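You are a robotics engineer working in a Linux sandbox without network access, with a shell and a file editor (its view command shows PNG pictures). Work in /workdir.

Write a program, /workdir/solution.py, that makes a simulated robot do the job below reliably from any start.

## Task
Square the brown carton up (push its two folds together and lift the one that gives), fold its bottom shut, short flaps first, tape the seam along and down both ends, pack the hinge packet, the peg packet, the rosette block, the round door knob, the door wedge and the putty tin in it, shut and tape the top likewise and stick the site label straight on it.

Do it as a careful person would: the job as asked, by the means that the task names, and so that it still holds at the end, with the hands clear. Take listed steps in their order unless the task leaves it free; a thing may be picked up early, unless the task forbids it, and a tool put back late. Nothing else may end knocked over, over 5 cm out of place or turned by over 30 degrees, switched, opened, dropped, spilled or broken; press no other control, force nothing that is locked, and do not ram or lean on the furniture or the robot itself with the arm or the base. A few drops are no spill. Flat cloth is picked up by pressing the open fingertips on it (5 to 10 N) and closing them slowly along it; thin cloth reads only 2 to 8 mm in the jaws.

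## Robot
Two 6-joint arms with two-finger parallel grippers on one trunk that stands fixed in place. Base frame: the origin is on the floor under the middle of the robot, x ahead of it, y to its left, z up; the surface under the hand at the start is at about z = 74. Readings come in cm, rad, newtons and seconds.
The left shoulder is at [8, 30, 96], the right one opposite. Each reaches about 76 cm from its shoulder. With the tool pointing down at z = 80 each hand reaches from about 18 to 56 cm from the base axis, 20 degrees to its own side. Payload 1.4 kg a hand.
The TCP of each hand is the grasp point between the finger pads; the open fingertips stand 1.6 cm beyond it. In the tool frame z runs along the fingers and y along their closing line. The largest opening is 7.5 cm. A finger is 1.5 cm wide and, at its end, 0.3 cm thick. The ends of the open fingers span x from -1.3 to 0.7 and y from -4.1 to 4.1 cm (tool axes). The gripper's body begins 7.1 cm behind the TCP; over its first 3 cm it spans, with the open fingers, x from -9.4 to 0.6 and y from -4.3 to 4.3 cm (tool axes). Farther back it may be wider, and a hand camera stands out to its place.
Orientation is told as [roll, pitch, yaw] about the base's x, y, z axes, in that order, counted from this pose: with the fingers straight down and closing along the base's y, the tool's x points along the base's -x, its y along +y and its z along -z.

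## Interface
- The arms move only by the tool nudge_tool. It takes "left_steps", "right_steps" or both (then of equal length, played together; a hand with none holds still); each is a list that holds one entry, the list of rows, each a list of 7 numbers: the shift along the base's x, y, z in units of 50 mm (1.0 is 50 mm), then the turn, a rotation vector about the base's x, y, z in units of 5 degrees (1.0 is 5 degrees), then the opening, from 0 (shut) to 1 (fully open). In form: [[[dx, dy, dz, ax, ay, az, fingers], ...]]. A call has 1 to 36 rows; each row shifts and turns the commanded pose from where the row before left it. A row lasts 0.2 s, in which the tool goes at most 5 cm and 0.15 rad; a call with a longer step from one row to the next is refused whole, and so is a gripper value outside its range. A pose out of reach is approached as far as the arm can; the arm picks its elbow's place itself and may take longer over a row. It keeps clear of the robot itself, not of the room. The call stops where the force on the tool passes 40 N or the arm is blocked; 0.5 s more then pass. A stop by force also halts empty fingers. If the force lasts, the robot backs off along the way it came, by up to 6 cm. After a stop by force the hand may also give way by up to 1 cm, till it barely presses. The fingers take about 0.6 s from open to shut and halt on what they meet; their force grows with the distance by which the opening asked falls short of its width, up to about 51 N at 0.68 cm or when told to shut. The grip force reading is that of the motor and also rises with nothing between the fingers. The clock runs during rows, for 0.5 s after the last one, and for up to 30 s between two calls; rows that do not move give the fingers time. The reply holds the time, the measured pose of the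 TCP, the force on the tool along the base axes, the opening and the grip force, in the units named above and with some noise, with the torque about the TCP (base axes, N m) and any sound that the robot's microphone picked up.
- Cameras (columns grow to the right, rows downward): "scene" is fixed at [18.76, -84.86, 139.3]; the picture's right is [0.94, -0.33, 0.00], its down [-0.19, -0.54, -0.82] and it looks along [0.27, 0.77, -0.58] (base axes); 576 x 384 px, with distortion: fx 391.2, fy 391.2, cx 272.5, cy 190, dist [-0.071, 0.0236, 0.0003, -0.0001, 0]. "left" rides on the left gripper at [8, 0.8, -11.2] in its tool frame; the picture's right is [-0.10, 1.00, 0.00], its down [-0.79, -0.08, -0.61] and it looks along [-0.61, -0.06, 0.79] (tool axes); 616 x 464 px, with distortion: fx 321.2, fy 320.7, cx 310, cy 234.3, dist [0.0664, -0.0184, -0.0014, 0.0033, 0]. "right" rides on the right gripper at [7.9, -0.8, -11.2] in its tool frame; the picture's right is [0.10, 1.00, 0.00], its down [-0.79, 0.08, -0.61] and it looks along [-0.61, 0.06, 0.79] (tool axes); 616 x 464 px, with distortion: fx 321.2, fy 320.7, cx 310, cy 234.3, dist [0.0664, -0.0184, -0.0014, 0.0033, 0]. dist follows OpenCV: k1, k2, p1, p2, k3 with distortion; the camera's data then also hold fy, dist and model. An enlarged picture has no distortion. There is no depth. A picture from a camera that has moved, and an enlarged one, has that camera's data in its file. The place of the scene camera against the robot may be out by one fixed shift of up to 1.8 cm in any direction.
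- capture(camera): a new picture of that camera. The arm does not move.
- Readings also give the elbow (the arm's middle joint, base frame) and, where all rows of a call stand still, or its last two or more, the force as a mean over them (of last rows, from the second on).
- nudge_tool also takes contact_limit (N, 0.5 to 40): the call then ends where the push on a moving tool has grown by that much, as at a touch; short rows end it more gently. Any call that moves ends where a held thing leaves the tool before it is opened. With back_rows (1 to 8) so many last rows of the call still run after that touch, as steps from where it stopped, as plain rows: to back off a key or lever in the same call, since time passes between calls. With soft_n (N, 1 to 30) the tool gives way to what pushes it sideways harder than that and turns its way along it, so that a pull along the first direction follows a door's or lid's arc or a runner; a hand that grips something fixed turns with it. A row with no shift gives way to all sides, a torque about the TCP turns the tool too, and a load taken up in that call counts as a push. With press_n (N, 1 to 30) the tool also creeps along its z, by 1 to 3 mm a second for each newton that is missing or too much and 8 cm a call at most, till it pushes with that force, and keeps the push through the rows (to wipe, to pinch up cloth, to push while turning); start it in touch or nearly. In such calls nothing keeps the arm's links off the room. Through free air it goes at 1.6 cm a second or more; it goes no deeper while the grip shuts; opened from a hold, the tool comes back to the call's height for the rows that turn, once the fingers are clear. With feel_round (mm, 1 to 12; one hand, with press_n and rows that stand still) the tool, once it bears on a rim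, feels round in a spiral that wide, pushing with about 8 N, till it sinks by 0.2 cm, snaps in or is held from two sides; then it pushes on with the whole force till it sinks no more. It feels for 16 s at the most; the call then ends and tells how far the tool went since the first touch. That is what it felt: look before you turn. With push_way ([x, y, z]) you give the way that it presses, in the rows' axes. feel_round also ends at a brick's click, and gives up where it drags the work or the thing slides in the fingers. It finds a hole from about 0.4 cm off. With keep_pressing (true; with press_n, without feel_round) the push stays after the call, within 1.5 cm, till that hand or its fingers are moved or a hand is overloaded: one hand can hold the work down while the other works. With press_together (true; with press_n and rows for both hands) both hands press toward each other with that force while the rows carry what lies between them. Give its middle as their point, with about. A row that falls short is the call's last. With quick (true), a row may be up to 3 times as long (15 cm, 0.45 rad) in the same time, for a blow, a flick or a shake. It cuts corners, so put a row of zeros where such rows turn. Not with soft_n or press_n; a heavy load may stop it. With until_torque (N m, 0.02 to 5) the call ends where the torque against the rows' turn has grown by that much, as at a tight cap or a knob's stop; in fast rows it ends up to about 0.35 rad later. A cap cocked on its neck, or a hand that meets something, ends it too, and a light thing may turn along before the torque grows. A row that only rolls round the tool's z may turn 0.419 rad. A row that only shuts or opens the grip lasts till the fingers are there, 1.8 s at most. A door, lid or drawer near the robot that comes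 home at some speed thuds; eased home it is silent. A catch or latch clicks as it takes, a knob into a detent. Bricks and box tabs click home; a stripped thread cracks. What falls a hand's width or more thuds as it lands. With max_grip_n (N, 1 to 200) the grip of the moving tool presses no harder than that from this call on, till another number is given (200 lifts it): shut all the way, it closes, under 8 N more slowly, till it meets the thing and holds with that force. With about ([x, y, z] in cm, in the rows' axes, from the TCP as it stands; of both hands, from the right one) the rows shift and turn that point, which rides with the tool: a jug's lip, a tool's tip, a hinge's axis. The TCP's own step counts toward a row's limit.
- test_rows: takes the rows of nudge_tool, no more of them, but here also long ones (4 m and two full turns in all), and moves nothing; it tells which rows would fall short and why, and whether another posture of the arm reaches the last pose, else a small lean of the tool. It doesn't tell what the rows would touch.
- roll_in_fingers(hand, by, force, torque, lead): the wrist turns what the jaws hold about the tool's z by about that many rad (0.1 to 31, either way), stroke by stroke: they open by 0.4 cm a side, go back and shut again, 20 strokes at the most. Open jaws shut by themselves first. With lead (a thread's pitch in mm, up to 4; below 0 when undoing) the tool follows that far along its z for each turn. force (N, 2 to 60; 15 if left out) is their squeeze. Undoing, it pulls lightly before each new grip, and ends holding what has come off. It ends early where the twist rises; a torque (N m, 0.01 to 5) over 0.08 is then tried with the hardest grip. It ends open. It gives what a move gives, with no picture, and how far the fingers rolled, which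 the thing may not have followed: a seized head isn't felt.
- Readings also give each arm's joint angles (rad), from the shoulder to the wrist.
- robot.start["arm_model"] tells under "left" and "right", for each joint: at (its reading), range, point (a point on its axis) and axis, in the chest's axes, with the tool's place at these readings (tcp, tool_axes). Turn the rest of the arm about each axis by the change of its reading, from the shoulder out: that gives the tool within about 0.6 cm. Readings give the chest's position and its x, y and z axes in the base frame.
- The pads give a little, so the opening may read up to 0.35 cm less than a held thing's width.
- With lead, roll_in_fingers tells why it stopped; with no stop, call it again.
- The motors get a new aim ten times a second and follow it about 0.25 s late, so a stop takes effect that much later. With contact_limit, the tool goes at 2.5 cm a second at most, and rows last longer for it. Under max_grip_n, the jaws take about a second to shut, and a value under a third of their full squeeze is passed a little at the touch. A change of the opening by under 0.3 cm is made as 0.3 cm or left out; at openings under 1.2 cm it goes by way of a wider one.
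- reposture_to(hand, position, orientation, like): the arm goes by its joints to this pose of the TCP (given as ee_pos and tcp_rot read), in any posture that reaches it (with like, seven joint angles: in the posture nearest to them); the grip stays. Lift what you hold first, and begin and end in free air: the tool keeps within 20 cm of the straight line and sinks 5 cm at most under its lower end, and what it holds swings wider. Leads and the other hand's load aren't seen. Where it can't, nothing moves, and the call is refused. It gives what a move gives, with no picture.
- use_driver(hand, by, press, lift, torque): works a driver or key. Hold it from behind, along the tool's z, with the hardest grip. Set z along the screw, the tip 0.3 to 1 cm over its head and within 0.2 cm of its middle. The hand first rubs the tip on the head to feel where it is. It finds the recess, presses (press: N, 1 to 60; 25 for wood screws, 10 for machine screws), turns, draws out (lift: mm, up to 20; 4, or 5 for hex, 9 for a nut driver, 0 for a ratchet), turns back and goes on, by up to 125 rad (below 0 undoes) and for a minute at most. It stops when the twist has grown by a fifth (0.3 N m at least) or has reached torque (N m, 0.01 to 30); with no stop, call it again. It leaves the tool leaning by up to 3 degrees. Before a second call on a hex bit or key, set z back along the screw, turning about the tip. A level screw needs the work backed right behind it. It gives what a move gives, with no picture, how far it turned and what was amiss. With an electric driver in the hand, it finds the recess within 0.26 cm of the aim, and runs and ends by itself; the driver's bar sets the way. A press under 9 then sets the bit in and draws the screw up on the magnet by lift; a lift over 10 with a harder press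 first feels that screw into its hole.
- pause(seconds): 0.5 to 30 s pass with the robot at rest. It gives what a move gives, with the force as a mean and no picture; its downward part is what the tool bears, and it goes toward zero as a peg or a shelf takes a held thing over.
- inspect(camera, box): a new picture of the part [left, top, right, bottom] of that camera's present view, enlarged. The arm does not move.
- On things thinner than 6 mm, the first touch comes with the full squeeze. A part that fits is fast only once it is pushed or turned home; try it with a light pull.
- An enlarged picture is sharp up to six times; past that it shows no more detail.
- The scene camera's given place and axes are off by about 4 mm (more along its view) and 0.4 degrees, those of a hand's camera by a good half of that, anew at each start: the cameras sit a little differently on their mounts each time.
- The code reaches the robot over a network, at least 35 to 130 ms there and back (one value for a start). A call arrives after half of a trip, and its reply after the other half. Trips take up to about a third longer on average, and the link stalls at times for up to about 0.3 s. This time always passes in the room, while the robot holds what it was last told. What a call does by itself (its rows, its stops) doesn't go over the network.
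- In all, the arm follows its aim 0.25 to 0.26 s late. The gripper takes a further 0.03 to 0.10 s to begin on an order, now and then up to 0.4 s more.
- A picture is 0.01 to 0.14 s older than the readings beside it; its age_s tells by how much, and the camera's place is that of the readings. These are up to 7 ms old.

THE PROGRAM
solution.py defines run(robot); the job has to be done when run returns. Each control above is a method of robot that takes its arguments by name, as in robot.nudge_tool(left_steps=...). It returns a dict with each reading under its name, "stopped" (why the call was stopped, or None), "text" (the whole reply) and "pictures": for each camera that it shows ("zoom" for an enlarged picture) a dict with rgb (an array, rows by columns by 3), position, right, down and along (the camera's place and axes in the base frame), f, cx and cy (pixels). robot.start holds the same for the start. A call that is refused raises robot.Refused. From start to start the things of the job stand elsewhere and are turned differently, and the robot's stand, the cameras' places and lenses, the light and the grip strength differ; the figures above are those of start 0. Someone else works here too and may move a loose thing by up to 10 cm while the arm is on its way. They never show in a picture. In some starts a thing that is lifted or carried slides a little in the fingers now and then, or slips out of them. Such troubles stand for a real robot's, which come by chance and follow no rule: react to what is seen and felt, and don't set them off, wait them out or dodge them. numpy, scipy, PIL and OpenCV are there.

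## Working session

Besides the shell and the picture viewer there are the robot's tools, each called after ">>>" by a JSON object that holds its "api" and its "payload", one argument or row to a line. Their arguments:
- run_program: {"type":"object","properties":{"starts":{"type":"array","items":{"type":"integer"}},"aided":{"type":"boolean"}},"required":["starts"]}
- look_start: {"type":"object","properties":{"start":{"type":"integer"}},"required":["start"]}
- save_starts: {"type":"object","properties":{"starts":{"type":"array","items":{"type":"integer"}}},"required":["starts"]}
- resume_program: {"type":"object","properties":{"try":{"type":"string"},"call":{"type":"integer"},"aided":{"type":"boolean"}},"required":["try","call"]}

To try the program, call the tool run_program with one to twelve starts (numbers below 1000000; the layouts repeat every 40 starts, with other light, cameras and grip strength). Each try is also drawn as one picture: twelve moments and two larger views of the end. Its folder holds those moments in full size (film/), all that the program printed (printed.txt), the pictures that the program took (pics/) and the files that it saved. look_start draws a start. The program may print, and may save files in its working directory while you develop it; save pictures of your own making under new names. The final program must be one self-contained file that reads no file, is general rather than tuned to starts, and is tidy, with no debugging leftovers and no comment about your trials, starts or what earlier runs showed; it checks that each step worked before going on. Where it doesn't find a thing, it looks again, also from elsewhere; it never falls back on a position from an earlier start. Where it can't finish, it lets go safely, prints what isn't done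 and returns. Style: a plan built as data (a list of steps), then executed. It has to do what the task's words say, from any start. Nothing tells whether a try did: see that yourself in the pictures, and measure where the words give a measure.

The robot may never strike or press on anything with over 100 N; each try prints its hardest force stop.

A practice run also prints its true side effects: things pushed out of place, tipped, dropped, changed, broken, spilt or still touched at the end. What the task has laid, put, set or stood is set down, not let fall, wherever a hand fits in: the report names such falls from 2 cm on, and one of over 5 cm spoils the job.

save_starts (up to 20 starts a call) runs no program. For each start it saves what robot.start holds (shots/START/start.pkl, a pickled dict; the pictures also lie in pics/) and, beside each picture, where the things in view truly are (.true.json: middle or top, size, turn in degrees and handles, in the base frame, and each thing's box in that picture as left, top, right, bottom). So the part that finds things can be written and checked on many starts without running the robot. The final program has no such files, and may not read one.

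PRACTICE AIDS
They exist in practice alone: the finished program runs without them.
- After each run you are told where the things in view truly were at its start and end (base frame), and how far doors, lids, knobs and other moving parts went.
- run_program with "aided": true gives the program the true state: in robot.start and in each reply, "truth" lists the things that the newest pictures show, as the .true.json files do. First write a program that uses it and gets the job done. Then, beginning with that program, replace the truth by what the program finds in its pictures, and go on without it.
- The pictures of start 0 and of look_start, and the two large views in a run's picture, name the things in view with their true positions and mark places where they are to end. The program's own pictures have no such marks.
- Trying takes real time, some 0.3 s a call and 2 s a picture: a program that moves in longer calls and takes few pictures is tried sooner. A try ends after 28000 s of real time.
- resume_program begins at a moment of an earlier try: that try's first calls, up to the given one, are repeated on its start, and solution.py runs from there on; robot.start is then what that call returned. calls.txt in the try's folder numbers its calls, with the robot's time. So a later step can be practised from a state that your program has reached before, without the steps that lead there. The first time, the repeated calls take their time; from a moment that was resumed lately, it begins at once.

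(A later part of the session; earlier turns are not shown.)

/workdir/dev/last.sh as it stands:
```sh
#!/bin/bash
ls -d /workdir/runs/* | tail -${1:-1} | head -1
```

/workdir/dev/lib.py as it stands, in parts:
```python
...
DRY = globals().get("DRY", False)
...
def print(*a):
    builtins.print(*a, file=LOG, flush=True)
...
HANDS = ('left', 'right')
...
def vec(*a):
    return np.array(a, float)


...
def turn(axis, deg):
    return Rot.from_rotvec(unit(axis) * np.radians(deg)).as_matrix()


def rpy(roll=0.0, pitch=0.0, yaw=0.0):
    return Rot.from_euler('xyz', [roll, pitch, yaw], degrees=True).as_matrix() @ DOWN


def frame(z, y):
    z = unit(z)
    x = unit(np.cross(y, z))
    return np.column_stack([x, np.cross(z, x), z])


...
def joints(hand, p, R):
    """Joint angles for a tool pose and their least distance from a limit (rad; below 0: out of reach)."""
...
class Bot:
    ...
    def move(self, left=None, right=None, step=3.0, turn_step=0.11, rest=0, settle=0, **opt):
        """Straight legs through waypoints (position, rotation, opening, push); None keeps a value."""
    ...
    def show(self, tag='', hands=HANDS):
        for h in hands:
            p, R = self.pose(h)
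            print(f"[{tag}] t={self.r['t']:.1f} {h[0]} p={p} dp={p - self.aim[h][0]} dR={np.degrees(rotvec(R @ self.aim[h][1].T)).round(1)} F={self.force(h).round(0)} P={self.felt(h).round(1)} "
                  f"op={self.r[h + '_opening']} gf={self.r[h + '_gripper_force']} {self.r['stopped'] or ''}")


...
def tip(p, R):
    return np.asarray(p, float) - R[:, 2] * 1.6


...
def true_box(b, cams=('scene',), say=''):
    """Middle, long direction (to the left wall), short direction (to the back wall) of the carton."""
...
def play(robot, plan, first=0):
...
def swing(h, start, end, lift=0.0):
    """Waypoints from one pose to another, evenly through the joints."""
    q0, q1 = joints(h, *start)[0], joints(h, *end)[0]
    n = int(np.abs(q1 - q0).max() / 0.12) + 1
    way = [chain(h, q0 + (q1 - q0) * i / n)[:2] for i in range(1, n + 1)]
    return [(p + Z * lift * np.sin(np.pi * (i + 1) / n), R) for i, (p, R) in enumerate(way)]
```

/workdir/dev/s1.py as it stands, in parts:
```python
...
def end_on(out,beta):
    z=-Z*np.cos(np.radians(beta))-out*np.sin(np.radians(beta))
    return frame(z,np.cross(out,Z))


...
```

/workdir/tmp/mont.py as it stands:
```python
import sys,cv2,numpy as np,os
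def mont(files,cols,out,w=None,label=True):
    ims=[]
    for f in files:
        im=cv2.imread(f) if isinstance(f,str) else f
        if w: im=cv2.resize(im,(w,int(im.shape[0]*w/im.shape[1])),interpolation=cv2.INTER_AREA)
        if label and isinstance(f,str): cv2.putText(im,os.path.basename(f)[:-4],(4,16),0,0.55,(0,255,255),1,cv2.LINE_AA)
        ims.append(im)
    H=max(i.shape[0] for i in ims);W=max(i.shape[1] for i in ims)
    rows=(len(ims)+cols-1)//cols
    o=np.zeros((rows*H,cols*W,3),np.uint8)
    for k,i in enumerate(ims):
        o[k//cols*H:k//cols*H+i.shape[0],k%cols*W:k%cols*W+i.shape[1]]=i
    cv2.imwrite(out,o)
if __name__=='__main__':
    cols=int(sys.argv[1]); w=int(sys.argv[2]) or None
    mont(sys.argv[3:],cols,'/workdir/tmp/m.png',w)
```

```bash
cd /workdir; cat dev/s1.py dev/s2.py dev/s3.py dev/e13.py; cat dev/mk.sh dev/l.sh dev/c.sh dev/p.sh
```

```text
def square(b):
    c,e,n,yaw=flat_frame(b)
    RL=rpy(-25,0,yaw); RR=rpy(-5,-20,yaw)
    low=lambda: tipof(b,'right')
    pl=c-12.7*e; pr=c+30.0*e-n*0.5
    b.move(left=[(tip(pl+6*Z,RL),RL,0)],right=[(tip(pr+12*Z,RR),RR,0),(tip(pr+6*Z,RR),)])
    b.move(left=[(tip(pl+1.5*Z,RL),)],right=[(tip(pr+1.5*Z,RR),)],step=1.5)
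    b.move(left=[(tip(pl-.3*Z,RL),)],right=[(tip(pr-.1*Z,RR),)],step=.4,rest=1)
    zr=low()[2]-TABLE
    pr=pr+Z*(zr+.3)
    b.move(right=[(tip(pr,RR),),(tip(pr-2.5*e,RR),),(None,None,None,-4*e)],step=0.5)
    pr=pr+e*((low()-pr)@e)
    b.move(right=[(tip(pr,RR),None,None,-9*e),(tip(pr+1.8*Z,RR),)],step=0.5)
    b.move(right=[(None,None,None,-e*28)],left=[(None,None,None,e*22)])
    th=180-b.truth['brown carton back wall']['now']; print('th',round(th,1))
    assert th>4 or DRY
    B=pr-17*e
    def arc(a,R=RR,s=2.5):
        return against(B+17*(e*np.cos(np.radians(a))+Z*np.sin(np.radians(a)))+.7*Z-.5*e,-e,R,s)
    b.move(right=[(arc(12,s=.7),None,None,-14*e),(arc(25,s=1.2),None,None,-7*e),(arc(40,s=2),None,None,-4*e),(arc(60),None,None,-2.5*e),(arc(75),),(arc(88),)],left=[(None,None,None,12*e),(None,None,None,6*e),(None,None,None,3*e)],step=1.5); carton_state(b,'88')
    b.move(right=[(arc(a),None,None,0*e) for a in (70,50,35,22)]+[(arc(22)+2*e,)],step=2); carton_state(b,'22')
    RF=rpy(30,-18,yaw)
    def fork(a,up=0.0,w=5.0):
        E=B+17*(e*np.cos(np.radians(a))+Z*np.sin(np.radians(a)))+(.7+up)*Z-.5*e
        return E-Z*w/2-e*w/2/np.tan(np.radians(max(a,60)))+RF[:,1]*w/2-RF[:,2]*1.6
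    b.move(right=[(arc(22)+2*e+5*Z,),(fork(22,4)+3.2*e,RF,5/7.5),(fork(22,0)+3.2*e,)],step=2)
    b.move(right=[(fork(a,0),None,None,-2.5*e-Z*(a>50)*2) for a in (22,40,60,75,90)],step=1.5); carton_state(b,'90')
    B=B+8*e
    b.move(left=[(tip(pl+1.2*Z,RL),None,None,2*e),(tip(pl+8*e+1.2*Z,RL),)],right=[(None,),(fork(90),)],step=1.5); carton_state(b,'shift')
    b.move(right=[(fork(97),None,None,-1.5*e-6*Z)],step=1); b.show('press',['right']); carton_state(b,'press')
    b.move(left=[(tip(pl+2*Z+4*e,RL),None,None,0*e),(tip(pl+10*Z-3*e,RL),),(vec(33,30,100),rpy())]); carton_state(b,'lfree')
    assert DRY or b.truth['brown carton back wall']['now']<100
    b.move(right=[(fork(a),None,None,-1*e-6*Z) for a in (110,122,135,139)],step=1.5,rest=1); b.show('135',['right']); carton_state(b,'135')
    b.move(right=[(fork(a,.3),None,None,0*e) for a in (125,110,95,80)],step=1.0); carton_state(b,'80')
    b.move(right=[(fork(72,1),),(fork(72,6)+3*e,),(vec(30,-30,100),rpy(),0)],step=2)
    true_box(b,say='rel')


def stand_up(b,to,gam=50,bend=20):
    m,a,s=true_box(b) if not DRY else (vec(44,-5,82.6),Y,Z)
    yaw=np.degrees(np.arctan2(a[1],a[0]))-90
    def tool(rot,yaw):
        F=turn(Z,yaw)@turn(Y,rot)
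        return frame(F@vec(np.cos(np.radians(gam)),-np.sin(np.radians(gam)),0),F@Z)
    n=np.cross(a,Z)
    p0=m+s*8.6+4*a-10.9*n; R=tool(bend,yaw)
    b.move(left=[(p0-R[:,2]*7+Z*3,R,0.7),(p0-R[:,2]*5,),(p0,)],step=2.5); b.show('at',['left'])
    b.move(left=[(p0+Z*2.5,None,.45),(p0+Z*4,None,.2),(p0+Z*5.5+n,None,0)],rest=2,step=1); b.show('grip',['left']); true_box(b,say='grip')
    p1=to+vec(8.6,4,0)
    def at(rot,lift=0):
        f=(rot-bend)/(90-bend); r=np.radians(rot)
        p=p0+n+(p1-p0-n)*f; p[2]=TABLE+24.5*np.sin(r)+15.5*np.cos(r)+lift
        return p,tool(rot,yaw*(1-f))
    b.move(left=[at(30),at(45),at(60),at(75),at(86,1)],step=2); b.show('86',['left']); true_box(b,say='86')
    b.move(left=[at(90,-.5)],step=1); true_box(b,say='down')
    p,R=b.aim['left']
    b.move(left=[(p,R,.8)],rest=3); true_box(b,say='open')
    b.move(left=[(p+vec(-.7,2,5),turn(Y,-20)@R),(p+vec(-10,16,7),turn(Y,-25)@R)],step=1.5); true_box(b,say='rel')


def twist(b,to,yaw):
    m,a,s=true_box(b,say='before')
    sg={'left':1,'right':-1}
    ya=np.degrees(np.arctan2(a[1],a[0]))-90; ys=np.degrees(np.arctan2(s[1],s[0]))
    def at(h,ya,ys,up=0,m=m):
        return m*vec(1,1,0)+turn(Z,ya)@Y*12*sg[h]+Z*(98.3+up),rpy(0,-33,ys)
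    def both(f,**o): b.move(**{h:f(h) for h in HANDS},**o)
    both(lambda h:[(at(h,ya,ys,6.5)[0]+Y*sg[h]*8,at(h,ya,ys)[1],1),at(h,ya,ys,6),at(h,ya,ys)],step=2.5); b.show('at'); true_box(b,say='at')
    both(lambda h:[(None,None,0)],rest=2); b.show('grip'); true_box(b,say='grip')
    both(lambda h:[at(h,-15,30,0,to)]); b.show('135'); true_box(b,say='135')
    both(lambda h:[at(h,yaw,yaw,0,to)]); b.show('90'); true_box(b,say='90')
    b.memo['box']=(to+87.6*Z,turn(Z,yaw)@Y,turn(Z,yaw)@X)
    both(lambda h:[(None,None,.6)],rest=2); true_box(b,say='open')
    both(lambda h:[at(h,yaw,yaw,6,to)]); true_box(b,say='up')


def end_on(out,beta):
    z=-Z*np.cos(np.radians(beta))-out*np.sin(np.radians(beta))
    return frame(z,np.cross(out,Z))


def short_flaps(b):
    m,a,s=true_box(b,say='start')
    assert abs(a@s)<.17 or DRY
    def at(h,psi,r=6.0):
        out=a if h=='left' else -a
        R=end_on(out,np.interp(psi,[0,90,130],[50,45,35]))
        p=m+out*12.2+Z*4.9+r*(Z*np.cos(np.radians(psi))-out*np.sin(np.radians(psi)))
        return tip(p,R),R
    def both(f,**o): b.move(**{h:f(h) for h in HANDS},**o)
    sg={'left':1,'right':-1}
    both(lambda h:[(at(h,0)[0]+a*sg[h]*5+4*Z,at(h,0)[1],1),(at(h,0)[0]+a*sg[h]*2,)]); b.show('pre'); true_box(b,say='pre')
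    def force(h,psi):
        return -(a*sg[h]*np.cos(np.radians(psi))+Z*np.sin(np.radians(psi)))*5.5*min(1,psi/45)
    both(lambda h:[(*at(h,psi),None,force(h,psi)) for psi in range(10,151,20)],step=1.5,rest=1); true_box(b,say='over')
    both(lambda h:[(*at(h,p),None,0*Z) for p in (120,100,80,60,30)]+[(at(h,0)[0]+a*sg[h]*8,)],step=1.5); true_box(b,say='rel')
def gun_pose(b):
    if DRY: return b.memo.get('gun',(vec(45.9,-35.3,76.9),turn(Z,5)))
    old=b.truth.pop('blue tape gun',None)
    for c in ('right','scene'):
        if 'blue tape gun' not in b.truth: b.look(c)
    if 'blue tape gun' not in b.truth: print('gun unseen')
    g=b.truth.setdefault('blue tape gun',old or dict(centre=[45.9,-35.3,76.9],yaw=5.0,tilt=0)); print('gun',g['centre'],g['yaw'],g['tilt'])
    return vec(*g['centre']),turn(Z,g['yaw'])


def take_gun(b,gR,gp=vec(-6.5,-1.7,-.5)):
    o,G=gun_pose(b)
    p,R=o+G@gp,G@gR
    b.move(right=[(p-R[:,2]*5+4*Z,R,0.7),(p-R[:,2]*4,),(p,)],step=2.5,settle=1)
    b.move(right=[(None,None,0)],rest=4); b.show('gun',['right'])
    o,G=gun_pose(b); p,R=b.pose('right'); gp,gR=G.T@(p-o),G.T@R; print(gp)
    b.load['right']=(5.0,gR.T@(vec(1,0,0)-gp)); b.point['right']=gR.T@(ROLLER-gp)
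    b.memo.update(gp=gp,gR=gR)


def regrasp(b):
    take_gun(b,rpy(0,-35,0))
    gp,gR=b.memo['gp'],b.memo['gR']
    p,R=b.aim['right']; G=turn(Z,-55); q=vec(28,-19,p[2])
    b.move(right=[(p+Z*9,),(q+Z*9,G@gR),(q+Z*1.5,)])
    b.move(right=[(q-Z*.3,)],step=.6,rest=1)
    b.load['right']=(0,Z*0)
    b.move(right=[(None,None,.8)],rest=3)
    b.memo['gun']=(q-G@gp,G)
    b.move(right=[(q+Z*8,),(q+Z*9,rpy(0,0,30)),(q+Z*9,G@rpy(0,0,180))],turn_step=.14)
    take_gun(b,rpy(0,25,180))
    p,R=b.aim['right']
    b.move(right=[(p+Z*14,)])


def gun_at(b,roller,T,phi):
    G=gun_frame(T,phi)
    return roller+G@(b.memo['gp']-ROLLER),G@b.memo['gR']
def long_flaps(b):
    m,a,s=true_box(b,say='start')
    s=np.cross(a,Z); top=m+5.2*Z
    sg={'left':1,'right':-1}
    def at(h,psi,rot,op,y,f=0,beta=58,r=5.6,grip=None):
        side=s*sg[h]; c,sn=np.cos(np.radians(psi)),np.sin(np.radians(psi)); nrm=side*c+Z*sn
        Q=turn(np.cross(side,Z),rot); R=Q@end_on(a*sg[h],beta)
        p=top+side*8.6+r*(Z*c-side*sn)+nrm*.18+a*sg[h]*y-Q@side*op/2
        return tip(p,R),R,op/7.5 if grip is None else grip,-nrm*f
    def both(f,**o): b.move(**{h:f(h) for h in HANDS},**o)
    for h in HANDS: b.point[h]=vec(0,0,.8)
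    both(lambda h:[(at(h,0,0,0,9,r=10.5)[0]-s*sg[h]*6,at(h,0,0,0,6)[1],.8),at(h,0,0,0,6,r=10.5,grip=.8),at(h,0,0,0,2.5,grip=.8)]); b.show('pre'); true_box(b,say='pre')
    both(lambda h:[(None,None,0)],rest=3); b.show('pinch'); true_box(b,say='pinch')
    for w in ((12,24),(35,46)):
        both(lambda h:[at(h,v,v,0,2.5,5) for v in w],step=1.5); b.show(str(w)); true_box(b,say='A')
    b.move(left=[at('left',35,35,0,2.5,4),at('left',20,20,0,2.5,4),(None,)],right=[at('right',46,33,2,2.5,8),at('right',50,15,4,2.5,8.5),at('right',55,0,5,2.5,8.5)],step=1.5); b.show('fork'); true_box(b,say='fork')
    b.move(left=[at('left',15,15,0,2.5,3),at('left',15,15,0,2.5,1.5),at('left',15,15,0,2.5,0),(None,)],right=[at('right',67,-5,5,3,9,45),at('right',79,-10,5,3.5,9,42),at('right',90,-15,5,4,10,40),at('right',90,-15,0,4,12,40)],step=1.5); b.show('90'); m2,a2,s2=true_box(b,say='90')
    assert DRY or a2@a>.97 and np.linalg.norm(m2-m)<2.5
    b.move(left=[at('left',30,30,0,2.5,3),at('left',46,46,0,2.5,5)],right=[(None,None,None,-16*Z)],step=1.5); b.show('B'); true_box(b,say='B')
    b.move(left=[at('left',46,33,2,2.5,8),at('left',50,15,4,3,8.5),at('left',55,0,5,4,8.5)],step=1.5); b.show('fork'); true_box(b,say='fork')
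    b.move(left=[at('left',67,0,5.5,6.5,8.5,45,5.6),at('left',79,0,5.5,9,8.5,40,5.8),at('left',90,0,5.5,9,19,35,5.8)],right=[(None,None,None,-12*Z)],step=1.5); b.show('hold'); true_box(b,say='hold')
    p,R=b.aim['right']
    b.move(right=[(p+Z,None,None,0*Z),(p+4*Z-4*a,),(p+4*Z-18*a-5*s,),(vec(30,-28,100),rpy())]); b.show('alone'); true_box(b,say='alone')
def nop(b): pass
def run(robot):
    play(robot,[(square,),(stand_up,vec(42,0,0)),(twist,vec(38.5,0,0),3),(short_flaps,),(nop,),(nop,),(nop,),(long_flaps,),(regrasp,)],2)
#!/bin/bash
cd /workdir; cat dev/lib.py "$@" > solution.py; python3 -m py_compile solution.py && python3 dev/dry.py
#!/bin/bash
cd /workdir; d=$(dev/last.sh); sed -E 's/ n=[0-9]+ res=[0-9.]+//; s/ [a-z][bt]f=-?0(\.[0-9])?\b//g; s/ sz=\[[^]]*\]//; s/ in=\[[^]]*\],[-0-9.]*//; s/ +/ /g' $d/log.txt | cut -c1-${2:-180} | tail -${1:-60}
#!/bin/bash
/workdir/dev/l.sh ${1:-50} 200 | sed -E 's/ op=.*//; s/ dR=\[[^]]*\]//; s/ F=\[[^]]*\]//; s/ t=[0-9.]+ / /; s/\/-?0\.0[01]//g' | cut -c1-${2:-130}
#!/bin/bash
# p.sh first count [x0 y0 size] : crops of scene pictures of the last run
cd /workdir; python3 - "$@" <<'P'
import sys,glob,subprocess
from PIL import Image,ImageDraw
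a=[int(v) for v in sys.argv[1:]]+[170,40,200][len(sys.argv)-3:]
d=subprocess.check_output('dev/last.sh').decode().strip()
fs=sorted(glob.glob(d+'/pics/*_scene.png'))[a[0]:][:a[1]]
W=Image.new('RGB',(420*min(3,len(fs)),420*((len(fs)+2)//3)))
for i,f in enumerate(fs):
    im=Image.open(f).crop((a[2],a[3],a[2]+a[4],a[3]+a[4])).resize((420,420),Image.LANCZOS); ImageDraw.Draw(im).text((3,3),f[-13:-10],fill='yellow'); W.paste(im,(i%3*420,i//3*420))
W.save('tmp/m.png')
P
```

```bash
cd /workdir
cat > dev/s3.py <<'E'
def long_flaps(b):
    m,a,s=true_box(b,say='start')
    s=np.cross(a,Z); top=m+5.2*Z
    sg={'left':1,'right':-1}
    def at(h,psi,rot,op,y,f=0,beta=78,r=6.0,grip=None,along=0):
        side=s*sg[h]; c,sn=np.cos(np.radians(psi)),np.sin(np.radians(psi)); nrm=side*c+Z*sn
        Q=turn(np.cross(side,Z),rot); R=Q@end_on(a*sg[h],beta)
        p=top+side*8.6+r*(Z*c-side*sn)+nrm*.18+a*sg[h]*y-Q@side*op/2
        return tip(p,R),R,op/7.5 if grip is None else grip,-nrm*f-a*sg[h]*along
    def both(f,**o): b.move(**{h:f(h) for h in HANDS},**o)
    for h in HANDS: b.point[h]=vec(0,0,.5)
    Y0=7.8
    both(lambda h:swing(h,b.aim[h],at(h,0,0,0,17,r=7)[:2])+[at(h,0,0,0,16,r=6,grip=.8),at(h,0,0,0,Y0,grip=.8)]); b.show('pre'); true_box(b,say='pre')
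    both(lambda h:[(None,None,0)],rest=3); b.show('pinch'); true_box(b,say='pinch')
    for w in ((12,24),(36,48),(58,66)):
        both(lambda h:[at(h,v,v,0,Y0,4,along=-3*np.cos(np.radians(v))) for v in w],step=1.5); b.show(str(w)); true_box(b,say='A')
    b.move(left=[at('left',v,v,0,Y0,f) for v,f in ((52,2),(40,1),(30,0))],right=[at('right',62,62,0,Y0,2)],step=1.5); b.show('back'); true_box(b,say='back')
    b.move(left=[(None,None,.45),at('left',28,28,0,16,grip=.45)],step=2.5); b.show('out'); true_box(b,say='out')
    L=lambda psi,rot,op,y,f,beta=50,r=6.3: at('left',psi,rot,op,y,f,beta,r)
    b.move(left=[L(0,0,7.5,12,0,r=11.5),L(10,-10,7.5,3,0,r=10),L(14,-10,7.5,3,0,r=6.5)]); b.show('hook'); true_box(b,say='hook')
    b.move(left=[L(28,-10,7.5,3,1),L(40,-10,7.5,3,4),L(52,-8,7.5,3,6),L(62,0,6.3,3,7)],step=1.5); b.show('62'); true_box(b,say='62')
    p,R,op,f=L(64,0,6.2,8.5,0,35)
    b.move(left=[(p,R,op,-13*Z)],right=[(None,None,None,0*Z)],step=1.5); b.show('slid'); true_box(b,say='slid')
    b.move(right=[(None,None,.18),at('right',62,62,0,17,grip=.18)],step=2); b.show('rout'); m2,a2,s2=true_box(b,say='rout')
    b.move(left=[(*L(v,0,2*(8.6-6.3*np.sin(np.radians(v))),8.5,0,35)[:3],-f*Z) for v,f in ((72,14),(81,15),(90,19))],step=1); b.show('hold'); m2,a2,s2=true_box(b,say='hold')
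    b.move(right=swing('right',b.aim['right'],(vec(30,-30,98),rpy()),3))
    assert DRY or a2@a>.97 and np.linalg.norm(m2-m)<2.5
E
cat dev/dry.py; dev/mk.sh dev/s1.py dev/s2.py dev/s3.py dev/e13.py
```

```text
"""dry.py [start]: runs solution.py on a robot that follows its commands exactly (no physics)."""
import sys,os,pickle,json,runpy,numpy as np,traceback
from scipy.spatial.transform import Rotation as Rot
os.makedirs('/workdir/tmp/dry',exist_ok=True); os.chdir('/workdir/tmp/dry')
k=int(sys.argv[1]) if len(sys.argv)>1 else 0
class Fake:
    Refused=Exception
    def __init__(s):
        s.start=pickle.load(open(f'/workdir/shots/{k}/start.pkl','rb')); s.r=dict(s.start); s.t=0
        T={}
        for c in('scene','left','right'):
            for t in json.load(open(f'/workdir/shots/{k}/pics/000_{c}.true.json'))['things']: T[t['name']]=t
        T.setdefault('blue tape gun',{'name':'blue tape gun','centre':[45.9,-35.3,76.9],'yaw':5.0,'tilt':0})
        s.start['truth']=s.r['truth']=list(T.values()); s.r['text']=''; s.r['stopped']=None; s.start['text']=''
    def nudge_tool(s,**o):
        s.r=dict(s.r)
        for h in('left','right'):
            for row in o.get(h+'_steps',[[]])[0]:
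                s.r[h+'_ee_pos']=list(np.array(s.r[h+'_ee_pos'])+5*np.array(row[:3]))
                s.r[h+'_tcp_rot']=list((Rot.from_rotvec(np.radians(5*np.array(row[3:6])))*Rot.from_euler('xyz',s.r[h+'_tcp_rot'])).as_euler('xyz'))
                s.r[h+'_opening']=7.5*row[6]
        s.t+=.5+.2*max(len(o.get(h+'_steps',[[]])[0]) for h in('left','right')); s.r['t']=s.t
        return s.r
    def capture(s,camera): return s.r
    def inspect(s,camera,box): return dict(s.r,pictures={'zoom':s.r['pictures'][camera]})
    def pause(s,seconds): return s.r
from scipy.spatial import cKDTree
import functools
def box(x,y,h,n=1.0):
    g=np.meshgrid(*[np.linspace(a,b,int((b-a)/n)+2) for a,b in (x,y,h)]); return np.column_stack([g[0].ravel(),g[1].ravel(),-g[2].ravel()])
T16=np.linspace(0,2*np.pi,12,endpoint=False)
@functools.cache
def shape(o):
    f=[]
    for hh in np.arange(-1.6,5.6,.8):
        back=np.interp(hh,[-1.6,0,2.5,3.8,4.6],[-0.6,-2,-4.5,-6.5,-9.4]); th=.3+.305*(hh+1.6)
        for s in (1,-1): f.append(box((back,.7),sorted((s*3.75*o,s*(3.75*o+th))),(hh,hh+.01)))
    return {'finger':np.vstack(f),'body':box((-9.4,.6),(-4.3,4.3),(5.5,8.5)),'cam':box((6.8,9.2),(-1.2,1.2),(10,12.4)),
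            'cyl':np.array([(-4.4+2.9*np.cos(a),2.9*np.sin(a),-z) for a in T16 for z in np.arange(8,20)])}
def cloud(h,p,R,o):
    parts={k:p+v@R.T for k,v in shape(round(o,1)).items()}
    q=g['joints'](h,p,R)[0]; _,_,P,A=g['chain'](h,q); ax=A[4]*(1 if h=='left' else -1); u=A[3]; w=np.cross(ax,u)
    parts['j5']=np.array([P[4]+ax*z+2.9*(u*np.cos(a)+w*np.sin(a)) for a in T16 for z in np.arange(-3,10.1,1)])
    return np.vstack(list(parts.values())),sum(([k]*len(v) for k,v in parts.items()),[])
def GAP(P):
    if np.linalg.norm(P['left'][0]-P['right'][0])>32: return (9,)
    (a,na),(c,nc)=cloud('left',*P['left']),cloud('right',*P['right'])
    d,i=cKDTree(a).query(c,distance_upper_bound=9); j=d.argmin()
    return (round(float(d[j]),1),na[i[j]],nc[j],P['left'][0].round(0).tolist(),P['right'][0].round(0).tolist()) if d[j]<9 else (9,)
f=Fake(); g=runpy.run_path('/workdir/solution.py',init_globals={'DRY':True,'GAP':GAP})
try: g['run'](f); print('dry ok, t=%.0f'%f.t)
except Exception: print(''.join(traceback.format_exc().splitlines(True)[-7:]))
short_flaps: margin 0.06 right [ 39.5 -18.4 103.5] [ 0.05  0.27  1.4   1.47  0.7  -1.57] body gap 28.4
long_flaps: margin -0.63 right [ 36.4 -18.7  95.9] [-0.1   0.89  1.37  2.16  0.35 -1.78] body gap 16.3
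dry ok, t=134
```

```bash
cd /workdir; cat dev/dv.py; cat > tmp/sc.py <<'E'
import sys; sys.path.insert(0,'/workdir/dev')
from dv import *
def end_on(out,beta):
    z=-Z*np.cos(np.radians(beta))-out*np.sin(np.radians(beta))
    return frame(z,np.cross(out,Z))
for yaw in (-6,0,4):
  a=turn(Z,yaw)@Y; s=np.cross(a,Z); top=vec(38.5,0,92.8)
  for h,fl in (('right',-1),('left',1),('right',1),('left',-1)):
    sg=1 if h=='left' else -1
    out=[]
    for beta,y in ((50,9.5),(58,9),(65,8.5),(72,8),(80,7.5),(90,7.5)):
        ms=[]
        for psi in (0,20,40,55,66):
            side=s*fl; c,sn=np.cos(np.radians(psi)),np.sin(np.radians(psi))
            R=turn(np.cross(side,Z),psi)@end_on(a*sg,beta)
            p=top+side*8.6+6*(Z*c-side*sn)+a*sg*y
            ms.append(joints(h,tip(p,R),R)[1])
        out.append(f'{beta}:'+','.join('%d'%round(v*10) for v in ms))
    print(yaw,h,'far ' if fl>0 else 'near',' '.join(out))
E
python3 tmp/sc.py
```

```text
import sys,json,glob,os,pickle
sys.path.insert(0,'/workdir/dev'); sys.path.insert(0,'/workdir/tmp')
from lib import *
from builtins import print
from mont import mont
def load(f):
    p=json.load(open(f[:-4]+'.json')); p['rgb']=cv2.imread(f)[...,::-1].copy()
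    for k in ('position','right','down','along'): p[k]=np.array(p[k])
    return p
def grid(im,res,u0,v0,step=1,lab=2):
    im=np.ascontiguousarray(im[...,::-1])
    o=im.copy()
    for k in range(-200,200,step):
        x=int(round((k-u0)/res)); y=int(round((v0-k)/res))
        if 0<=x<im.shape[1]:
            cv2.line(o,(x,0),(x,im.shape[0]),(0,255,0),1)
            if k%lab==0: cv2.putText(im,str(k),(x+1,10),0,0.35,(0,255,255),1); cv2.putText(o,str(k),(x+1,10),0,0.35,(0,255,255),1)
        if 0<=y<im.shape[0]:
            cv2.line(o,(0,y),(im.shape[1],y),(0,255,0),1)
            if k%lab==0: cv2.putText(im,str(k),(1,y-1),0,0.35,(0,255,255),1); cv2.putText(o,str(k),(1,y-1),0,0.35,(0,255,255),1)
    return cv2.addWeighted(im,0.75,o,0.25,0)
-6 right near 50:8,5,1,-2,-5 58:7,5,3,0,-3 65:6,4,3,2,0 72:5,3,2,1,1 80:4,3,2,1,1 90:2,3,2,2,2
-6 left far  50:2,7,7,6,4 58:3,6,6,6,4 65:3,4,5,5,5 72:3,3,3,3,4 80:1,2,2,2,2 90:0,0,0,0,0
-6 right far  50:5,9,7,4,3 58:6,7,7,4,3 65:5,6,6,4,3 72:4,4,5,4,3 80:2,3,4,4,4 90:2,2,2,2,1
-6 left near 50:5,1,-3,-7,-10 58:5,2,-2,-5,-8 65:4,3,-1,-4,-7 72:3,3,0,-3,-5 80:1,1,1,-2,-4 90:0,0,0,0,0
0 right near 50:7,3,-1,-4,-7 58:6,4,0,-3,-5 65:5,4,2,-2,-4 72:4,3,2,1,-2 80:2,2,1,1,0 90:1,1,1,1,1
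0 left far  50:4,8,8,5,3 58:5,6,7,5,3 65:4,5,6,5,4 72:3,4,4,5,4 80:2,2,3,3,3 90:1,1,1,1,1
0 right far  50:4,8,8,5,3 58:5,6,7,5,3 65:4,5,6,5,4 72:3,4,4,5,4 80:2,2,3,3,3 90:1,1,1,1,1
0 left near 50:7,3,-1,-4,-7 58:6,4,0,-3,-5 65:5,4,2,-2,-4 72:4,3,2,1,-2 80:2,2,1,1,0 90:1,1,1,1,1
4 right near 50:6,2,-3,-6,-9 58:6,3,-2,-5,-7 65:4,4,0,-4,-6 72:3,3,1,-2,-4 80:2,1,1,1,-2 90:0,0,0,0,0
4 left far  50:5,8,7,5,3 58:6,7,7,4,3 65:4,5,6,4,3 72:3,4,5,5,3 80:2,3,3,4,4 90:1,1,2,2,1
4 right far  50:2,7,7,5,4 58:3,6,6,6,4 65:4,5,5,5,4 72:3,3,4,4,4 80:1,2,2,2,2 90:0,0,0,0,0
4 left near 50:8,4,0,-3,-5 58:7,5,2,-1,-4 65:5,4,3,1,-2 72:4,3,2,1,1 80:3,2,1,1,1 90:2,2,2,2,2
```

```bash
cd /workdir; python3 - <<'E'
s=open('dev/s3.py').read()
s=s.replace("beta=78","beta=72").replace("Y0=7.8","Y0=8.0")
s=s.replace("swing(h,b.aim[h],at(h,0,0,0,17,r=7)[:2])+[at(h,0,0,0,16,r=6,grip=.8),at(h,0,0,0,Y0,grip=.8)]","swing(h,b.aim[h],at(h,0,0,0,12,r=10.5)[:2])+[at(h,0,0,0,12,r=10.5,grip=.8),at(h,0,0,0,Y0,grip=.8)]")
s=s.replace("    for w in ((12,24)","    a=turn(Z,-5)@Y; s=np.cross(a,Z); m=vec(38.5,0,m[2]); top=m+5.2*Z; b.memo['box']=(m,a,s)\n    both(lambda h:[at(h,0,0,0,Y0)],step=1.5); true_box(b,say='turned')\n    for w in ((12,24)")
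s=s.replace("at('left',28,28,0,16,grip=.45)","at('left',28,28,0,12,r=10.5,grip=.45)").replace("at('right',62,62,0,17,grip=.18)","at('right',62,62,0,15,r=7,grip=.18)")
open('dev/s3.py','w').write(s)
E
dev/mk.sh dev/s1.py dev/s2.py dev/s3.py dev/e13.py; cat dev/r.py
```

```text
short_flaps: margin 0.06 right [ 39.5 -18.4 103.5] [ 0.05  0.27  1.4   1.47  0.7  -1.57] body gap 28.4
long_flaps: margin -0.35 right [ 35.  -16.3  96.5] [-0.04  0.72  1.54  1.88  0.27 -1.49] body gap 18.9
dry ok, t=134
def ready(b):
    m,a,s=true_box(b,say='box')
    end=gun_at(b,m-a*20+Z*0,a,5)
    way=swing('right',b.aim['right'],end,5)
    b.move(right=way,settle=1); b.show('ready'); b.look('scene'); b.look('left')
def run(robot):
    play(robot,[(square,),(stand_up,vec(42,0,0)),(twist,vec(38.5,0,0),3),(short_flaps,),(long_flaps,),(regrasp,),(ready,)],2)
```

```bash
cd /workdir; cat > tmp/sc.py <<'E'
import sys; sys.path.insert(0,'/workdir/dev')
from dv import *
def end_on(out,beta):
    z=-Z*np.cos(np.radians(beta))-out*np.sin(np.radians(beta))
    return frame(z,np.cross(out,Z))
for yaw,dy in ((-5,0),(-10,0),(-5,3),(0,5),(-10,3)):
  a=turn(Z,yaw)@Y; s=np.cross(a,Z); top=vec(38.5,dy,92.8)
  for h,fl,psis in (('right',-1,(60,)),('left',1,(0,30,66))):
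   for psi in psis:
    sg=1 if h=='left' else -1
    out=[]
    for beta in (58,72,80,88):
        ms=[]
        for y in (8,10,12,14):
            side=s*fl; c,sn=np.cos(np.radians(psi)),np.sin(np.radians(psi))
            R=turn(np.cross(side,Z),psi)@end_on(a*sg,beta)
            p=top+side*8.6+6*(Z*c-side*sn)+a*sg*y
            ms.append(joints(h,tip(p,R),R)[1])
        out.append(f'{beta}:'+','.join('%d'%round(v*10) for v in ms))
    print(yaw,dy,h,psi,' '.join(out))
E
python3 tmp/sc.py
```

```text
-5 0 right 60 58:-1,-2,-3,-4 72:1,1,-1,-2 80:1,0,1,-1 88:1,1,0,0
-5 0 left 0 58:3,3,2,1 72:3,3,2,0 80:1,1,0,-3 88:0,-3,-8,-10
-5 0 left 30 58:6,6,5,5 72:3,3,3,2 80:2,1,1,-2 88:0,-3,-10,-8
-5 0 left 66 58:4,4,4,4 72:4,3,2,2 80:2,1,1,-3 88:0,-5,-5,-6
-10 0 right 60 58:2,0,-1,-2 72:1,1,1,1 80:2,1,1,0 88:2,2,1,0
-10 0 left 0 58:1,0,-1,-2 72:1,0,-2,-4 80:0,-3,-5,-8 88:-9,-12,-13,-13
-10 0 left 30 58:6,5,4,3 72:3,3,1,-1 80:1,0,-3,-6 88:-9,-9,-9,-9
-10 0 left 66 58:5,5,4,4 72:3,2,2,0 80:1,0,-6,-8 88:-4,-6,-7,-7
-5 3 right 60 58:0,-1,-2,-3 72:1,1,1,0 80:1,1,1,0 88:2,2,1,1
-5 3 left 0 58:2,1,0,-1 72:2,1,-1,-3 80:1,-1,-4,-6 88:-6,-9,-10,-11
-5 3 left 30 58:6,5,4,3 72:3,3,1,-1 80:1,0,-4,-7 88:-9,-9,-8,-8
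-5 3 left 66 58:4,4,4,4 72:3,2,2,-1 80:1,0,-7,-7 88:-4,-5,-6,-6
0 5 right 60 58:-2,-3,-3,-4 72:1,1,1,-1 80:1,1,0,1 88:2,1,1,0
0 5 left 0 58:3,2,2,1 72:3,2,0,-1 80:1,0,-2,-4 88:-2,-7,-9,-10
0 5 left 30 58:6,6,5,4 72:3,3,2,0 80:1,1,-3,-6 88:-4,-10,-8,-8
0 5 left 66 58:3,3,3,3 72:3,2,2,0 80:1,1,-5,-9 88:-8,-4,-5,-6
-10 3 right 60 58:2,2,1,0 72:2,1,1,1 80:2,2,1,1 88:3,3,2,2
-10 3 left 0 58:0,-1,-2,-3 72:-1,-3,-4,-7 80:-4,-6,-9,-10 88:-13,-13,-14,-14
-10 3 left 30 58:5,4,3,2 72:2,0,-2,-3 80:-2,-5,-7,-9 88:-8,-9,-9,-10
-10 3 left 66 58:5,4,3,2 72:2,1,-2,-7 80:-3,-10,-6,-4 88:-6,-7,-7,-7
```

```bash
cd /workdir; python3 - <<'E'
s=open('dev/s3.py').read()
s=s.replace("Y0=8.0","Y0=8.5").replace("turn(Z,-5)@Y","turn(Z,-6.5)@Y")
s=s.replace("at('right',62,62,0,15,r=7,grip=.18)","at('right',62,62,0,12.3,beta=78,r=6.5,grip=.18),at('right',62,35,0,14,beta=72,r=7.5,grip=.18),at('right',50,0,0,17,beta=50,r=9,grip=.18)")
open('dev/s3.py','w').write(s)
E
cat > dev/e13.py <<'E'
def nop(b): pass
def run(robot):
    play(robot,[(square,),(stand_up,vec(42,0,0)),(twist,vec(38.5,0,0),3),(short_flaps,),(nop,),(nop,),(nop,),(long_flaps,),(regrasp,)],2)
E
dev/mk.sh dev/s1.py dev/s2.py dev/s3.py dev/e13.py
```

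```text
short_flaps: margin 0.06 right [ 39.5 -18.4 103.5] [ 0.05  0.27  1.4   1.47  0.7  -1.57] body gap 28.4
long_flaps: margin -0.06 left [ 45.   12.6 105.3] [ 0.19  0.58  0.88  1.6   0.7  -1.46] body gap 19.6
dry ok, t=135
```

```bash
cd /workdir; sed -i "s/at(h,0,0,0,12,r=10.5)/at(h,0,0,0,10,r=10.5,beta=62)/; s/at(h,0,0,0,12,r=10.5,grip=.8)/at(h,0,0,0,10,r=10.5,grip=.8,beta=62)/; s/L(0,0,7.5,12,0,r=11.5)/L(15,0,7.5,8,0,r=11.5)/" dev/s3.py; dev/mk.sh dev/s1.py dev/s2.py dev/s3.py dev/e13.py
```

```text
short_flaps: margin 0.06 right [ 39.5 -18.4 103.5] [ 0.05  0.27  1.4   1.47  0.7  -1.57] body gap 28.4
long_flaps: margin 0.01 left [ 42.5   3.8 104.3] [ 0.39  0.68  0.77  1.53  0.7  -1.13] body gap 19.6
dry ok, t=135
```

```bash
cd /workdir; sed -i "s/L(10,-10,7.5,3,0,r=10)/L(12,-5,7.5,3,0,r=9.8)/" dev/s3.py; dev/mk.sh dev/s1.py dev/s2.py dev/s3.py dev/e13.py
```

```text
short_flaps: margin 0.06 right [ 39.5 -18.4 103.5] [ 0.05  0.27  1.4   1.47  0.7  -1.57] body gap 28.4
long_flaps: margin 0.07 right [ 34.3 -13.5  96.2] [ 0.01  0.53  1.81  1.33  0.11 -1.01] body gap 19.6
dry ok, t=135
```

>>> {"api": "resume_program", "payload": {
  "try": "039_start0",
  "call": 77,
  "aided": true
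}}

```text
start 0: the program crashed; ended at 205 s after 28 calls; force stops 0; side effects: site carton left bottom is still touched; picture: runs/047_start0/film.png
truly, at the start (base frame, cm): brown carton middle [43.5, 4.0, 74.2], turned -90.0 degrees; hinge packet middle [35.1, 28.1, 75.4], turned -179.0 degrees; brown carton inside top [39.0, 4.0, 82.8], turned -90.0 degrees; peg packet middle [32.9, 41.0, 75.7], turned -21.0 degrees; rosette block middle [62.6, 12.4, 75.2], turned -23.0 degrees; round door knob middle [46.6, 30.4, 75.9], turned 103.0 degrees; door wedge middle [59.4, 23.2, 75.5], turned -88.0 degrees; putty tin middle [63.4, 35.5, 75.7], turned -34.0 degrees; site label middle [42.0, -50.0, 81.5], turned -90.0 degrees; brown carton back bottom flap middle [34.1, -13.0, 75.2], turned to 0.0 degrees (shut 90.0, open 0.0); brown carton front bottom flap middle [34.1, 4.0, 74.2], turned to 0.0 degrees (shut 90.0, open 0.0); brown carton left bottom flap middle [34.5, 7.5, 74.9], turned to 0.0 degrees (shut 90.0, open 0.0); brown carton right bottom flap middle [34.5, -16.5, 74.5], turned to -0.0 degrees (shut 90.0, open 0.0); brown carton back wall middle [43.5, -13.0, 75.2], turned to 178.0 degrees (shut 90.0, open 0.0); brown carton left wall middle [43.5, 7.5, 74.9], turned to 2.0 degrees (shut 90.0, open 0.0); brown carton right wall middle [43.5, -16.5, 74.5], turned to 2.0 degrees (shut 90.0, open 0.0)
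truly, at the end (base frame, cm): brown carton middle [32.4, 10.2, 87.6], turned -99.0 degrees; hinge packet middle [35.1, 28.1, 75.4], turned -179.0 degrees; brown carton inside top [40.9, 8.8, 92.1], turned -99.0 degrees; peg packet middle [32.9, 41.0, 75.7], turned -21.0 degrees; rosette block middle [62.7, 12.4, 75.2], turned -22.0 degrees; door wedge middle [59.4, 23.2, 75.5], turned -88.0 degrees; putty tin middle [63.4, 35.5, 75.7], turned -34.0 degrees; site label middle [42.0, -50.0, 81.5], turned -90.0 degrees; brown carton left bottom flap middle [42.1, 16.8, 90.1], turned to 120.3 degrees (shut 90.0, open 0.0); brown carton left wall middle [42.9, 20.5, 87.6], turned to 87.7 degrees (shut 90.0, open 0.0); brown carton front bottom flap middle [32.3, 10.2, 97.0], turned to -1.4 degrees (shut 90.0, open 0.0); brown carton front top flap middle [32.5, 10.2, 78.3], turned to 1.3 degrees (shut 90.0, open 0.0); brown carton right bottom flap middle [39.8, 0.7, 92.4], turned to 89.5 degrees (shut 90.0, open 0.0); brown carton back wall middle [49.4, 6.7, 87.6], turned to 92.3 degrees (shut 90.0, open 0.0); brown carton back bottom flap middle [49.5, 6.7, 97.0], turned to -1.2 degrees (shut 90.0, open 0.0); brown carton right wall middle [38.9, -3.6, 87.6], turned to 87.7 degrees (shut 90.0, open 0.0)
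truly, parts that move: brown carton back bottom flap turns from 90 (shut) to 0 (open) degrees: 0 at the start, -1.5 to 0 on the way, -1.2 at the end; brown carton front bottom flap turns from 90 (shut) to 0 (open) degrees: 0 at the start, -5.9 to 1 on the way, -1.4 at the end; brown carton left bottom flap turns from 90 (shut) to 0 (open) degrees: 0 at the start, 0 to 120.3 on the way, 120.3 at the end; brown carton right bottom flap turns from 90 (shut) to 0 (open) degrees: -0 at the start, -0 to 90 on the way, 89.5 at the end; brown carton back wall turns from 90 (shut) to 0 (open) degrees: 178 at the start, 91.6 to 178 on the way, 92.3 at the end; brown carton left wall turns from 90 (shut) to 0 (open) degrees: 2 at the start, 2 to 88.4 on the way, 87.7 at the end; brown carton right wall turns from 90 (shut) to 0 (open) degrees: 2 at the start, 2 to 88.4 on the way, 87.7 at the end; brown carton right top flap turns from 90 (shut) to 0 (open) degrees: 0.1 at the start, 0.1 to 0.1 on the way, 0.1 at the end
Traceback (most recent call last):
  File "solution.py", line 618, in run
    play(robot,[(square,),(stand_up,vec(42,0,0)),(twist,vec(38.5,0,0),3),(short_flaps,),(nop,),(nop,),(nop,),(long_flaps,),(regrasp,)],2)
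    ~~~~^^^^^^^^^^^^^^^^^^^^^^^^^^^^^^^^^^^^^^^^^^^^^^^^^^^^^^^^^^^^^^^^^^^^^^^^^^^^^^^^^^^^^^^^^^^^^^^^^^^^^^^^^^^^^^^^^^^^^^^^^^^^^^^^^
  File "solution.py", line 434, in play
    step(b, *args)
    ~~~~^^^^^^^^^^
  File "solution.py", line 615, in long_flaps
    assert DRY or a2@a>.97 and np.linalg.norm(m2-m)<2.5
           ^^^^^^^^^^^^^^^^^^^^^^^^^^^^^^^^^^^^^^^^^^^^
AssertionError
```

```bash
cd /workdir; dev/l.sh 60 210 | head -30; dev/p.sh 0 6
```

```text
 !! taken || stopped: None
resumed /workdir/runs/039_start0/state.pkl 172.8 0.31
<start> m=[38.76 -0.07 87.6 ] a=94/-0.00 s=2/-0.00 th=88 btf=1 fbf=1 lbf=91 rbf=90
[pre] t=175.6 l p=[45.93 11.06 97.77] dp=[-0.9 0.53 -1.5 ] dR=[2.3 3.7 0.6] F=[ 5. 0. -2.] P=[ 2.5 -1.8 2.5] op=6.0 gf=0.0 
[pre] t=175.6 r p=[ 30.03 -11.19 98.42] dp=[-0.66 -0.52 -0.91] dR=[-2.5 2.8 -0.6] F=[ 0. -1. 0.] P=[2.1 2.7 1.4] op=6.0 gf=0.1 
<pre> m=[40.84 1.61 87.6 ] a=82/-0.00 s=-10/-0.00 th=88 bbf=-2 btf=1 lbf=91 rbf=90
[pinch] t=177.5 l p=[46.76 10.75 98.96] dp=[-0.07 0.22 -0.31] dR=[-0. 0.5 0.4] F=[3. 1. 0.] P=[ 0.1 -0.8 -0.1] op=0.0 gf=39.1 
[pinch] t=177.5 r p=[ 30.74 -10.82 98.83] dp=[ 0.05 -0.15 -0.5 ] dR=[-0.6 0.8 -0.4] F=[-1. -1. 1.] P=[-0.3 0.3 0.7] op=0.0 gf=39.0 
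<pinch> m=[41. 1.62 87.6 ] a=82/-0.00 s=-10/0.00 th=88 bbf=-2 btf=1 lbf=91 rbf=90
<turned> m=[41.36 1.56 87.61] a=81/-0.00 s=-12/0.00 th=88 bbf=-2 btf=1 lbf=91 rbf=90
[(12, 24)] t=180.2 l p=[43.75 9.94 96.63] dp=[-1.97 0.68 -2.18] dR=[1.9 8.7 0.9] F=[3. 0. 0.] P=[ 2.2 -1. 0.4] op=0.0 gf=39.3 
[(12, 24)] t=180.2 r p=[ 33.33 -10.41 97.55] dp=[ 2.05 -1.15 -1.26] dR=[-3.8 -3.5 -3.8] F=[-1. -0. -1.] P=[-0.8 1.1 0.3] op=0.0 gf=39.3 
<A> m=[41.36 1.56 87.61] a=81/-0.00 s=-12/0.00 th=88 bbf=-2 btf=1 lbf=91 rbf=90
[(36, 48)] t=181.8 l p=[41.99 10.13 94.56] dp=[-1.51 0.61 -2.72] dR=[1.5 8. 0.9] F=[ 3. 1. -1.] P=[ 1.5 -1.4 0.2] op=0.0 gf=38.5 
[(36, 48)] t=181.8 r p=[ 34.67 -10.48 95.38] dp=[ 1.17 -0.96 -1.9 ] dR=[-4.4 -2.7 -1.6] F=[-4. 1. -1.] P=[-0.4 0.9 0.5] op=0.0 gf=38.8 
<A> m=[41.33 1.56 87.61] a=81/-0.00 s=-12/-0.00 th=88 bbf=-2 btf=1 fbf=-1 lbf=93 rbf=90
[(58, 66)] t=183.4 l p=[42.12 10.06 94.66] dp=[-0.24 0.41 -0.95] dR=[-0. 3.3 0.8] F=[1. 2. 6.] P=[ 0.2 -1.6 -3. ] op=0.0 gf=39.1 
[(58, 66)] t=183.4 r p=[ 35.08 -10.4 93.7 ] dp=[ 0.44 -0.75 -1.91] dR=[-3.8 -3. 0.8] F=[-3. 2. 1.] P=[0.2 1. 0.4] op=0.0 gf=39.3 
<A> m=[40.09 1.83 87.65] a=81/-0.00 s=-11/0.00 th=88 bbf=-1 btf=1 fbf=-6 ftf=4 lbf=95 rbf=90
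[back] t=185.6 l p=[45.56 9.6 98.61] dp=[0.45 0.27 0.09] dR=[-0.1 -2.1 0.6] F=[-4. -1. -0.] P=[-1.6 -0.3 -0.6] op=0.0 gf=39.5 
[back] t=185.6 r p=[ 34.57 -10.13 94.66] dp=[ 0.14 -0.51 -1.35] dR=[-3. -0.9 0.3] F=[ 3. -1. -1.] P=[0.9 1.8 0.9] op=0.0 gf=39.2 
<back> m=[40.11 1.81 87.61] a=82/-0.00 s=-11/0.00 th=88 bbf=-1 btf=1 fbf=-1 ftf=2 lbf=93 rbf=90
[out] t=187.3 l p=[ 44.28 13.19 102.67] dp=[0.68 0.16 0.08] dR=[ 0. -1.6 0.6] F=[-0. -1. -1.] P=[-2.4 0.4 -0.1] op=3.4 gf=0.0 
[out] t=187.3 r p=[ 34.55 -10.12 94.67] dp=[ 0.12 -0.5 -1.34] dR=[-3. -0.9 0.3] F=[ 3. -1. -1.] P=[0.9 1.7 0.9] op=0.0 gf=39.8 
<out> m=[40.11 1.81 87.61] a=82/-0.00 s=-11/0.00 th=88 bbf=-1 btf=1 fbf=-1 ftf=2 lbf=93 rbf=90
[hook] t=190.0 l p=[ 42.6 4.07 100.46] dp=[-0.04 0.29 -0.36] dR=[ 0.3 -0.8 -0.4] F=[-5. 0. -2.] P=[-0.5 0. 1.1] op=7.5 gf=0.1 
[hook] t=190.0 r p=[ 34.54 -10.11 94.67] dp=[ 0.11 -0.49 -1.34] dR=[-3. -0.9 0.3] F=[ 3. -2. -1.] P=[1. 1.7 0.9] op=0.0 gf=38.9 
<hook> m=[40.11 1.81 87.61] a=82/-0.00 s=-11/0.00 th=88 bbf=-1 btf=1 fbf=-1 ftf=2 lbf=93 rbf=90
[62] t=192.1 l p=[35.68 5.6 94.19] dp=[-3.27 1.4 -2.76] dR=[5.3 9.6 0.4] F=[ 2. -1. 1.] P=[ 0.9 -0.5 -0.7] op=6.29 gf=0.1 
[62] t=192.1 r p=[ 34.52 -10.1 94.68] dp=[ 0.09 -0.48 -1.33] dR=[-3. -0.7 0.3] F=[ 3. -1. -1.] P=[1. 1.6 0.9] op=0.0 gf=39.2 
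```

View /workdir/tmp/m.png

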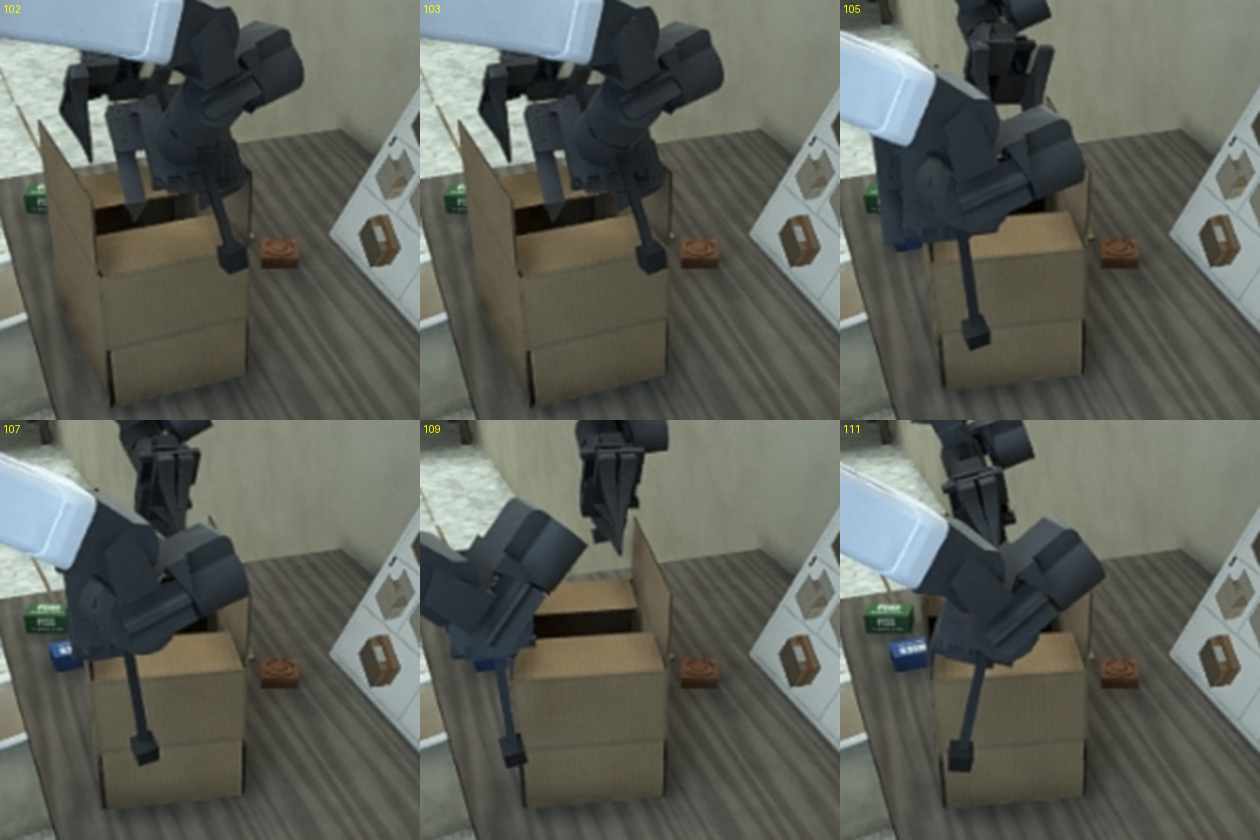

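```bash
cd /workdir; python3 - <<'E'
s=open('dev/s3.py').read()
old=s[s.index("    both(lambda h:swing(h,b.aim[h]"):s.index("; b.show('pre')")]
s=s.replace(old,"""    print([(b.aim[h][0],b.aim[h][1][:,2]) for h in HANDS])
    both(lambda h:[(m*vec(1,1,0)+a*sg[h]*14+Z*105,end_on(a*sg[h],55),.8),at(h,0,0,0,10,r=11,grip=.8,beta=62),at(h,0,0,0,Y0,grip=.8)])""")
s=s.replace("true_box(b,say='pinch')","true_box(b,say='pinch')\n    assert DRY or min(b.r[h+'_opening'] for h in HANDS)>.1")
open('dev/s3.py','w').write(s)
E
dev/mk.sh dev/s1.py dev/s2.py dev/s3.py dev/e13.py
```

```text
short_flaps: margin 0.06 right [ 39.5 -18.4 103.5] [ 0.05  0.27  1.4   1.47  0.7  -1.57] body gap 28.4
long_flaps: margin 0.07 right [ 34.3 -13.5  96.2] [ 0.01  0.53  1.81  1.33  0.11 -1.01] body gap 19.6
dry ok, t=135
```

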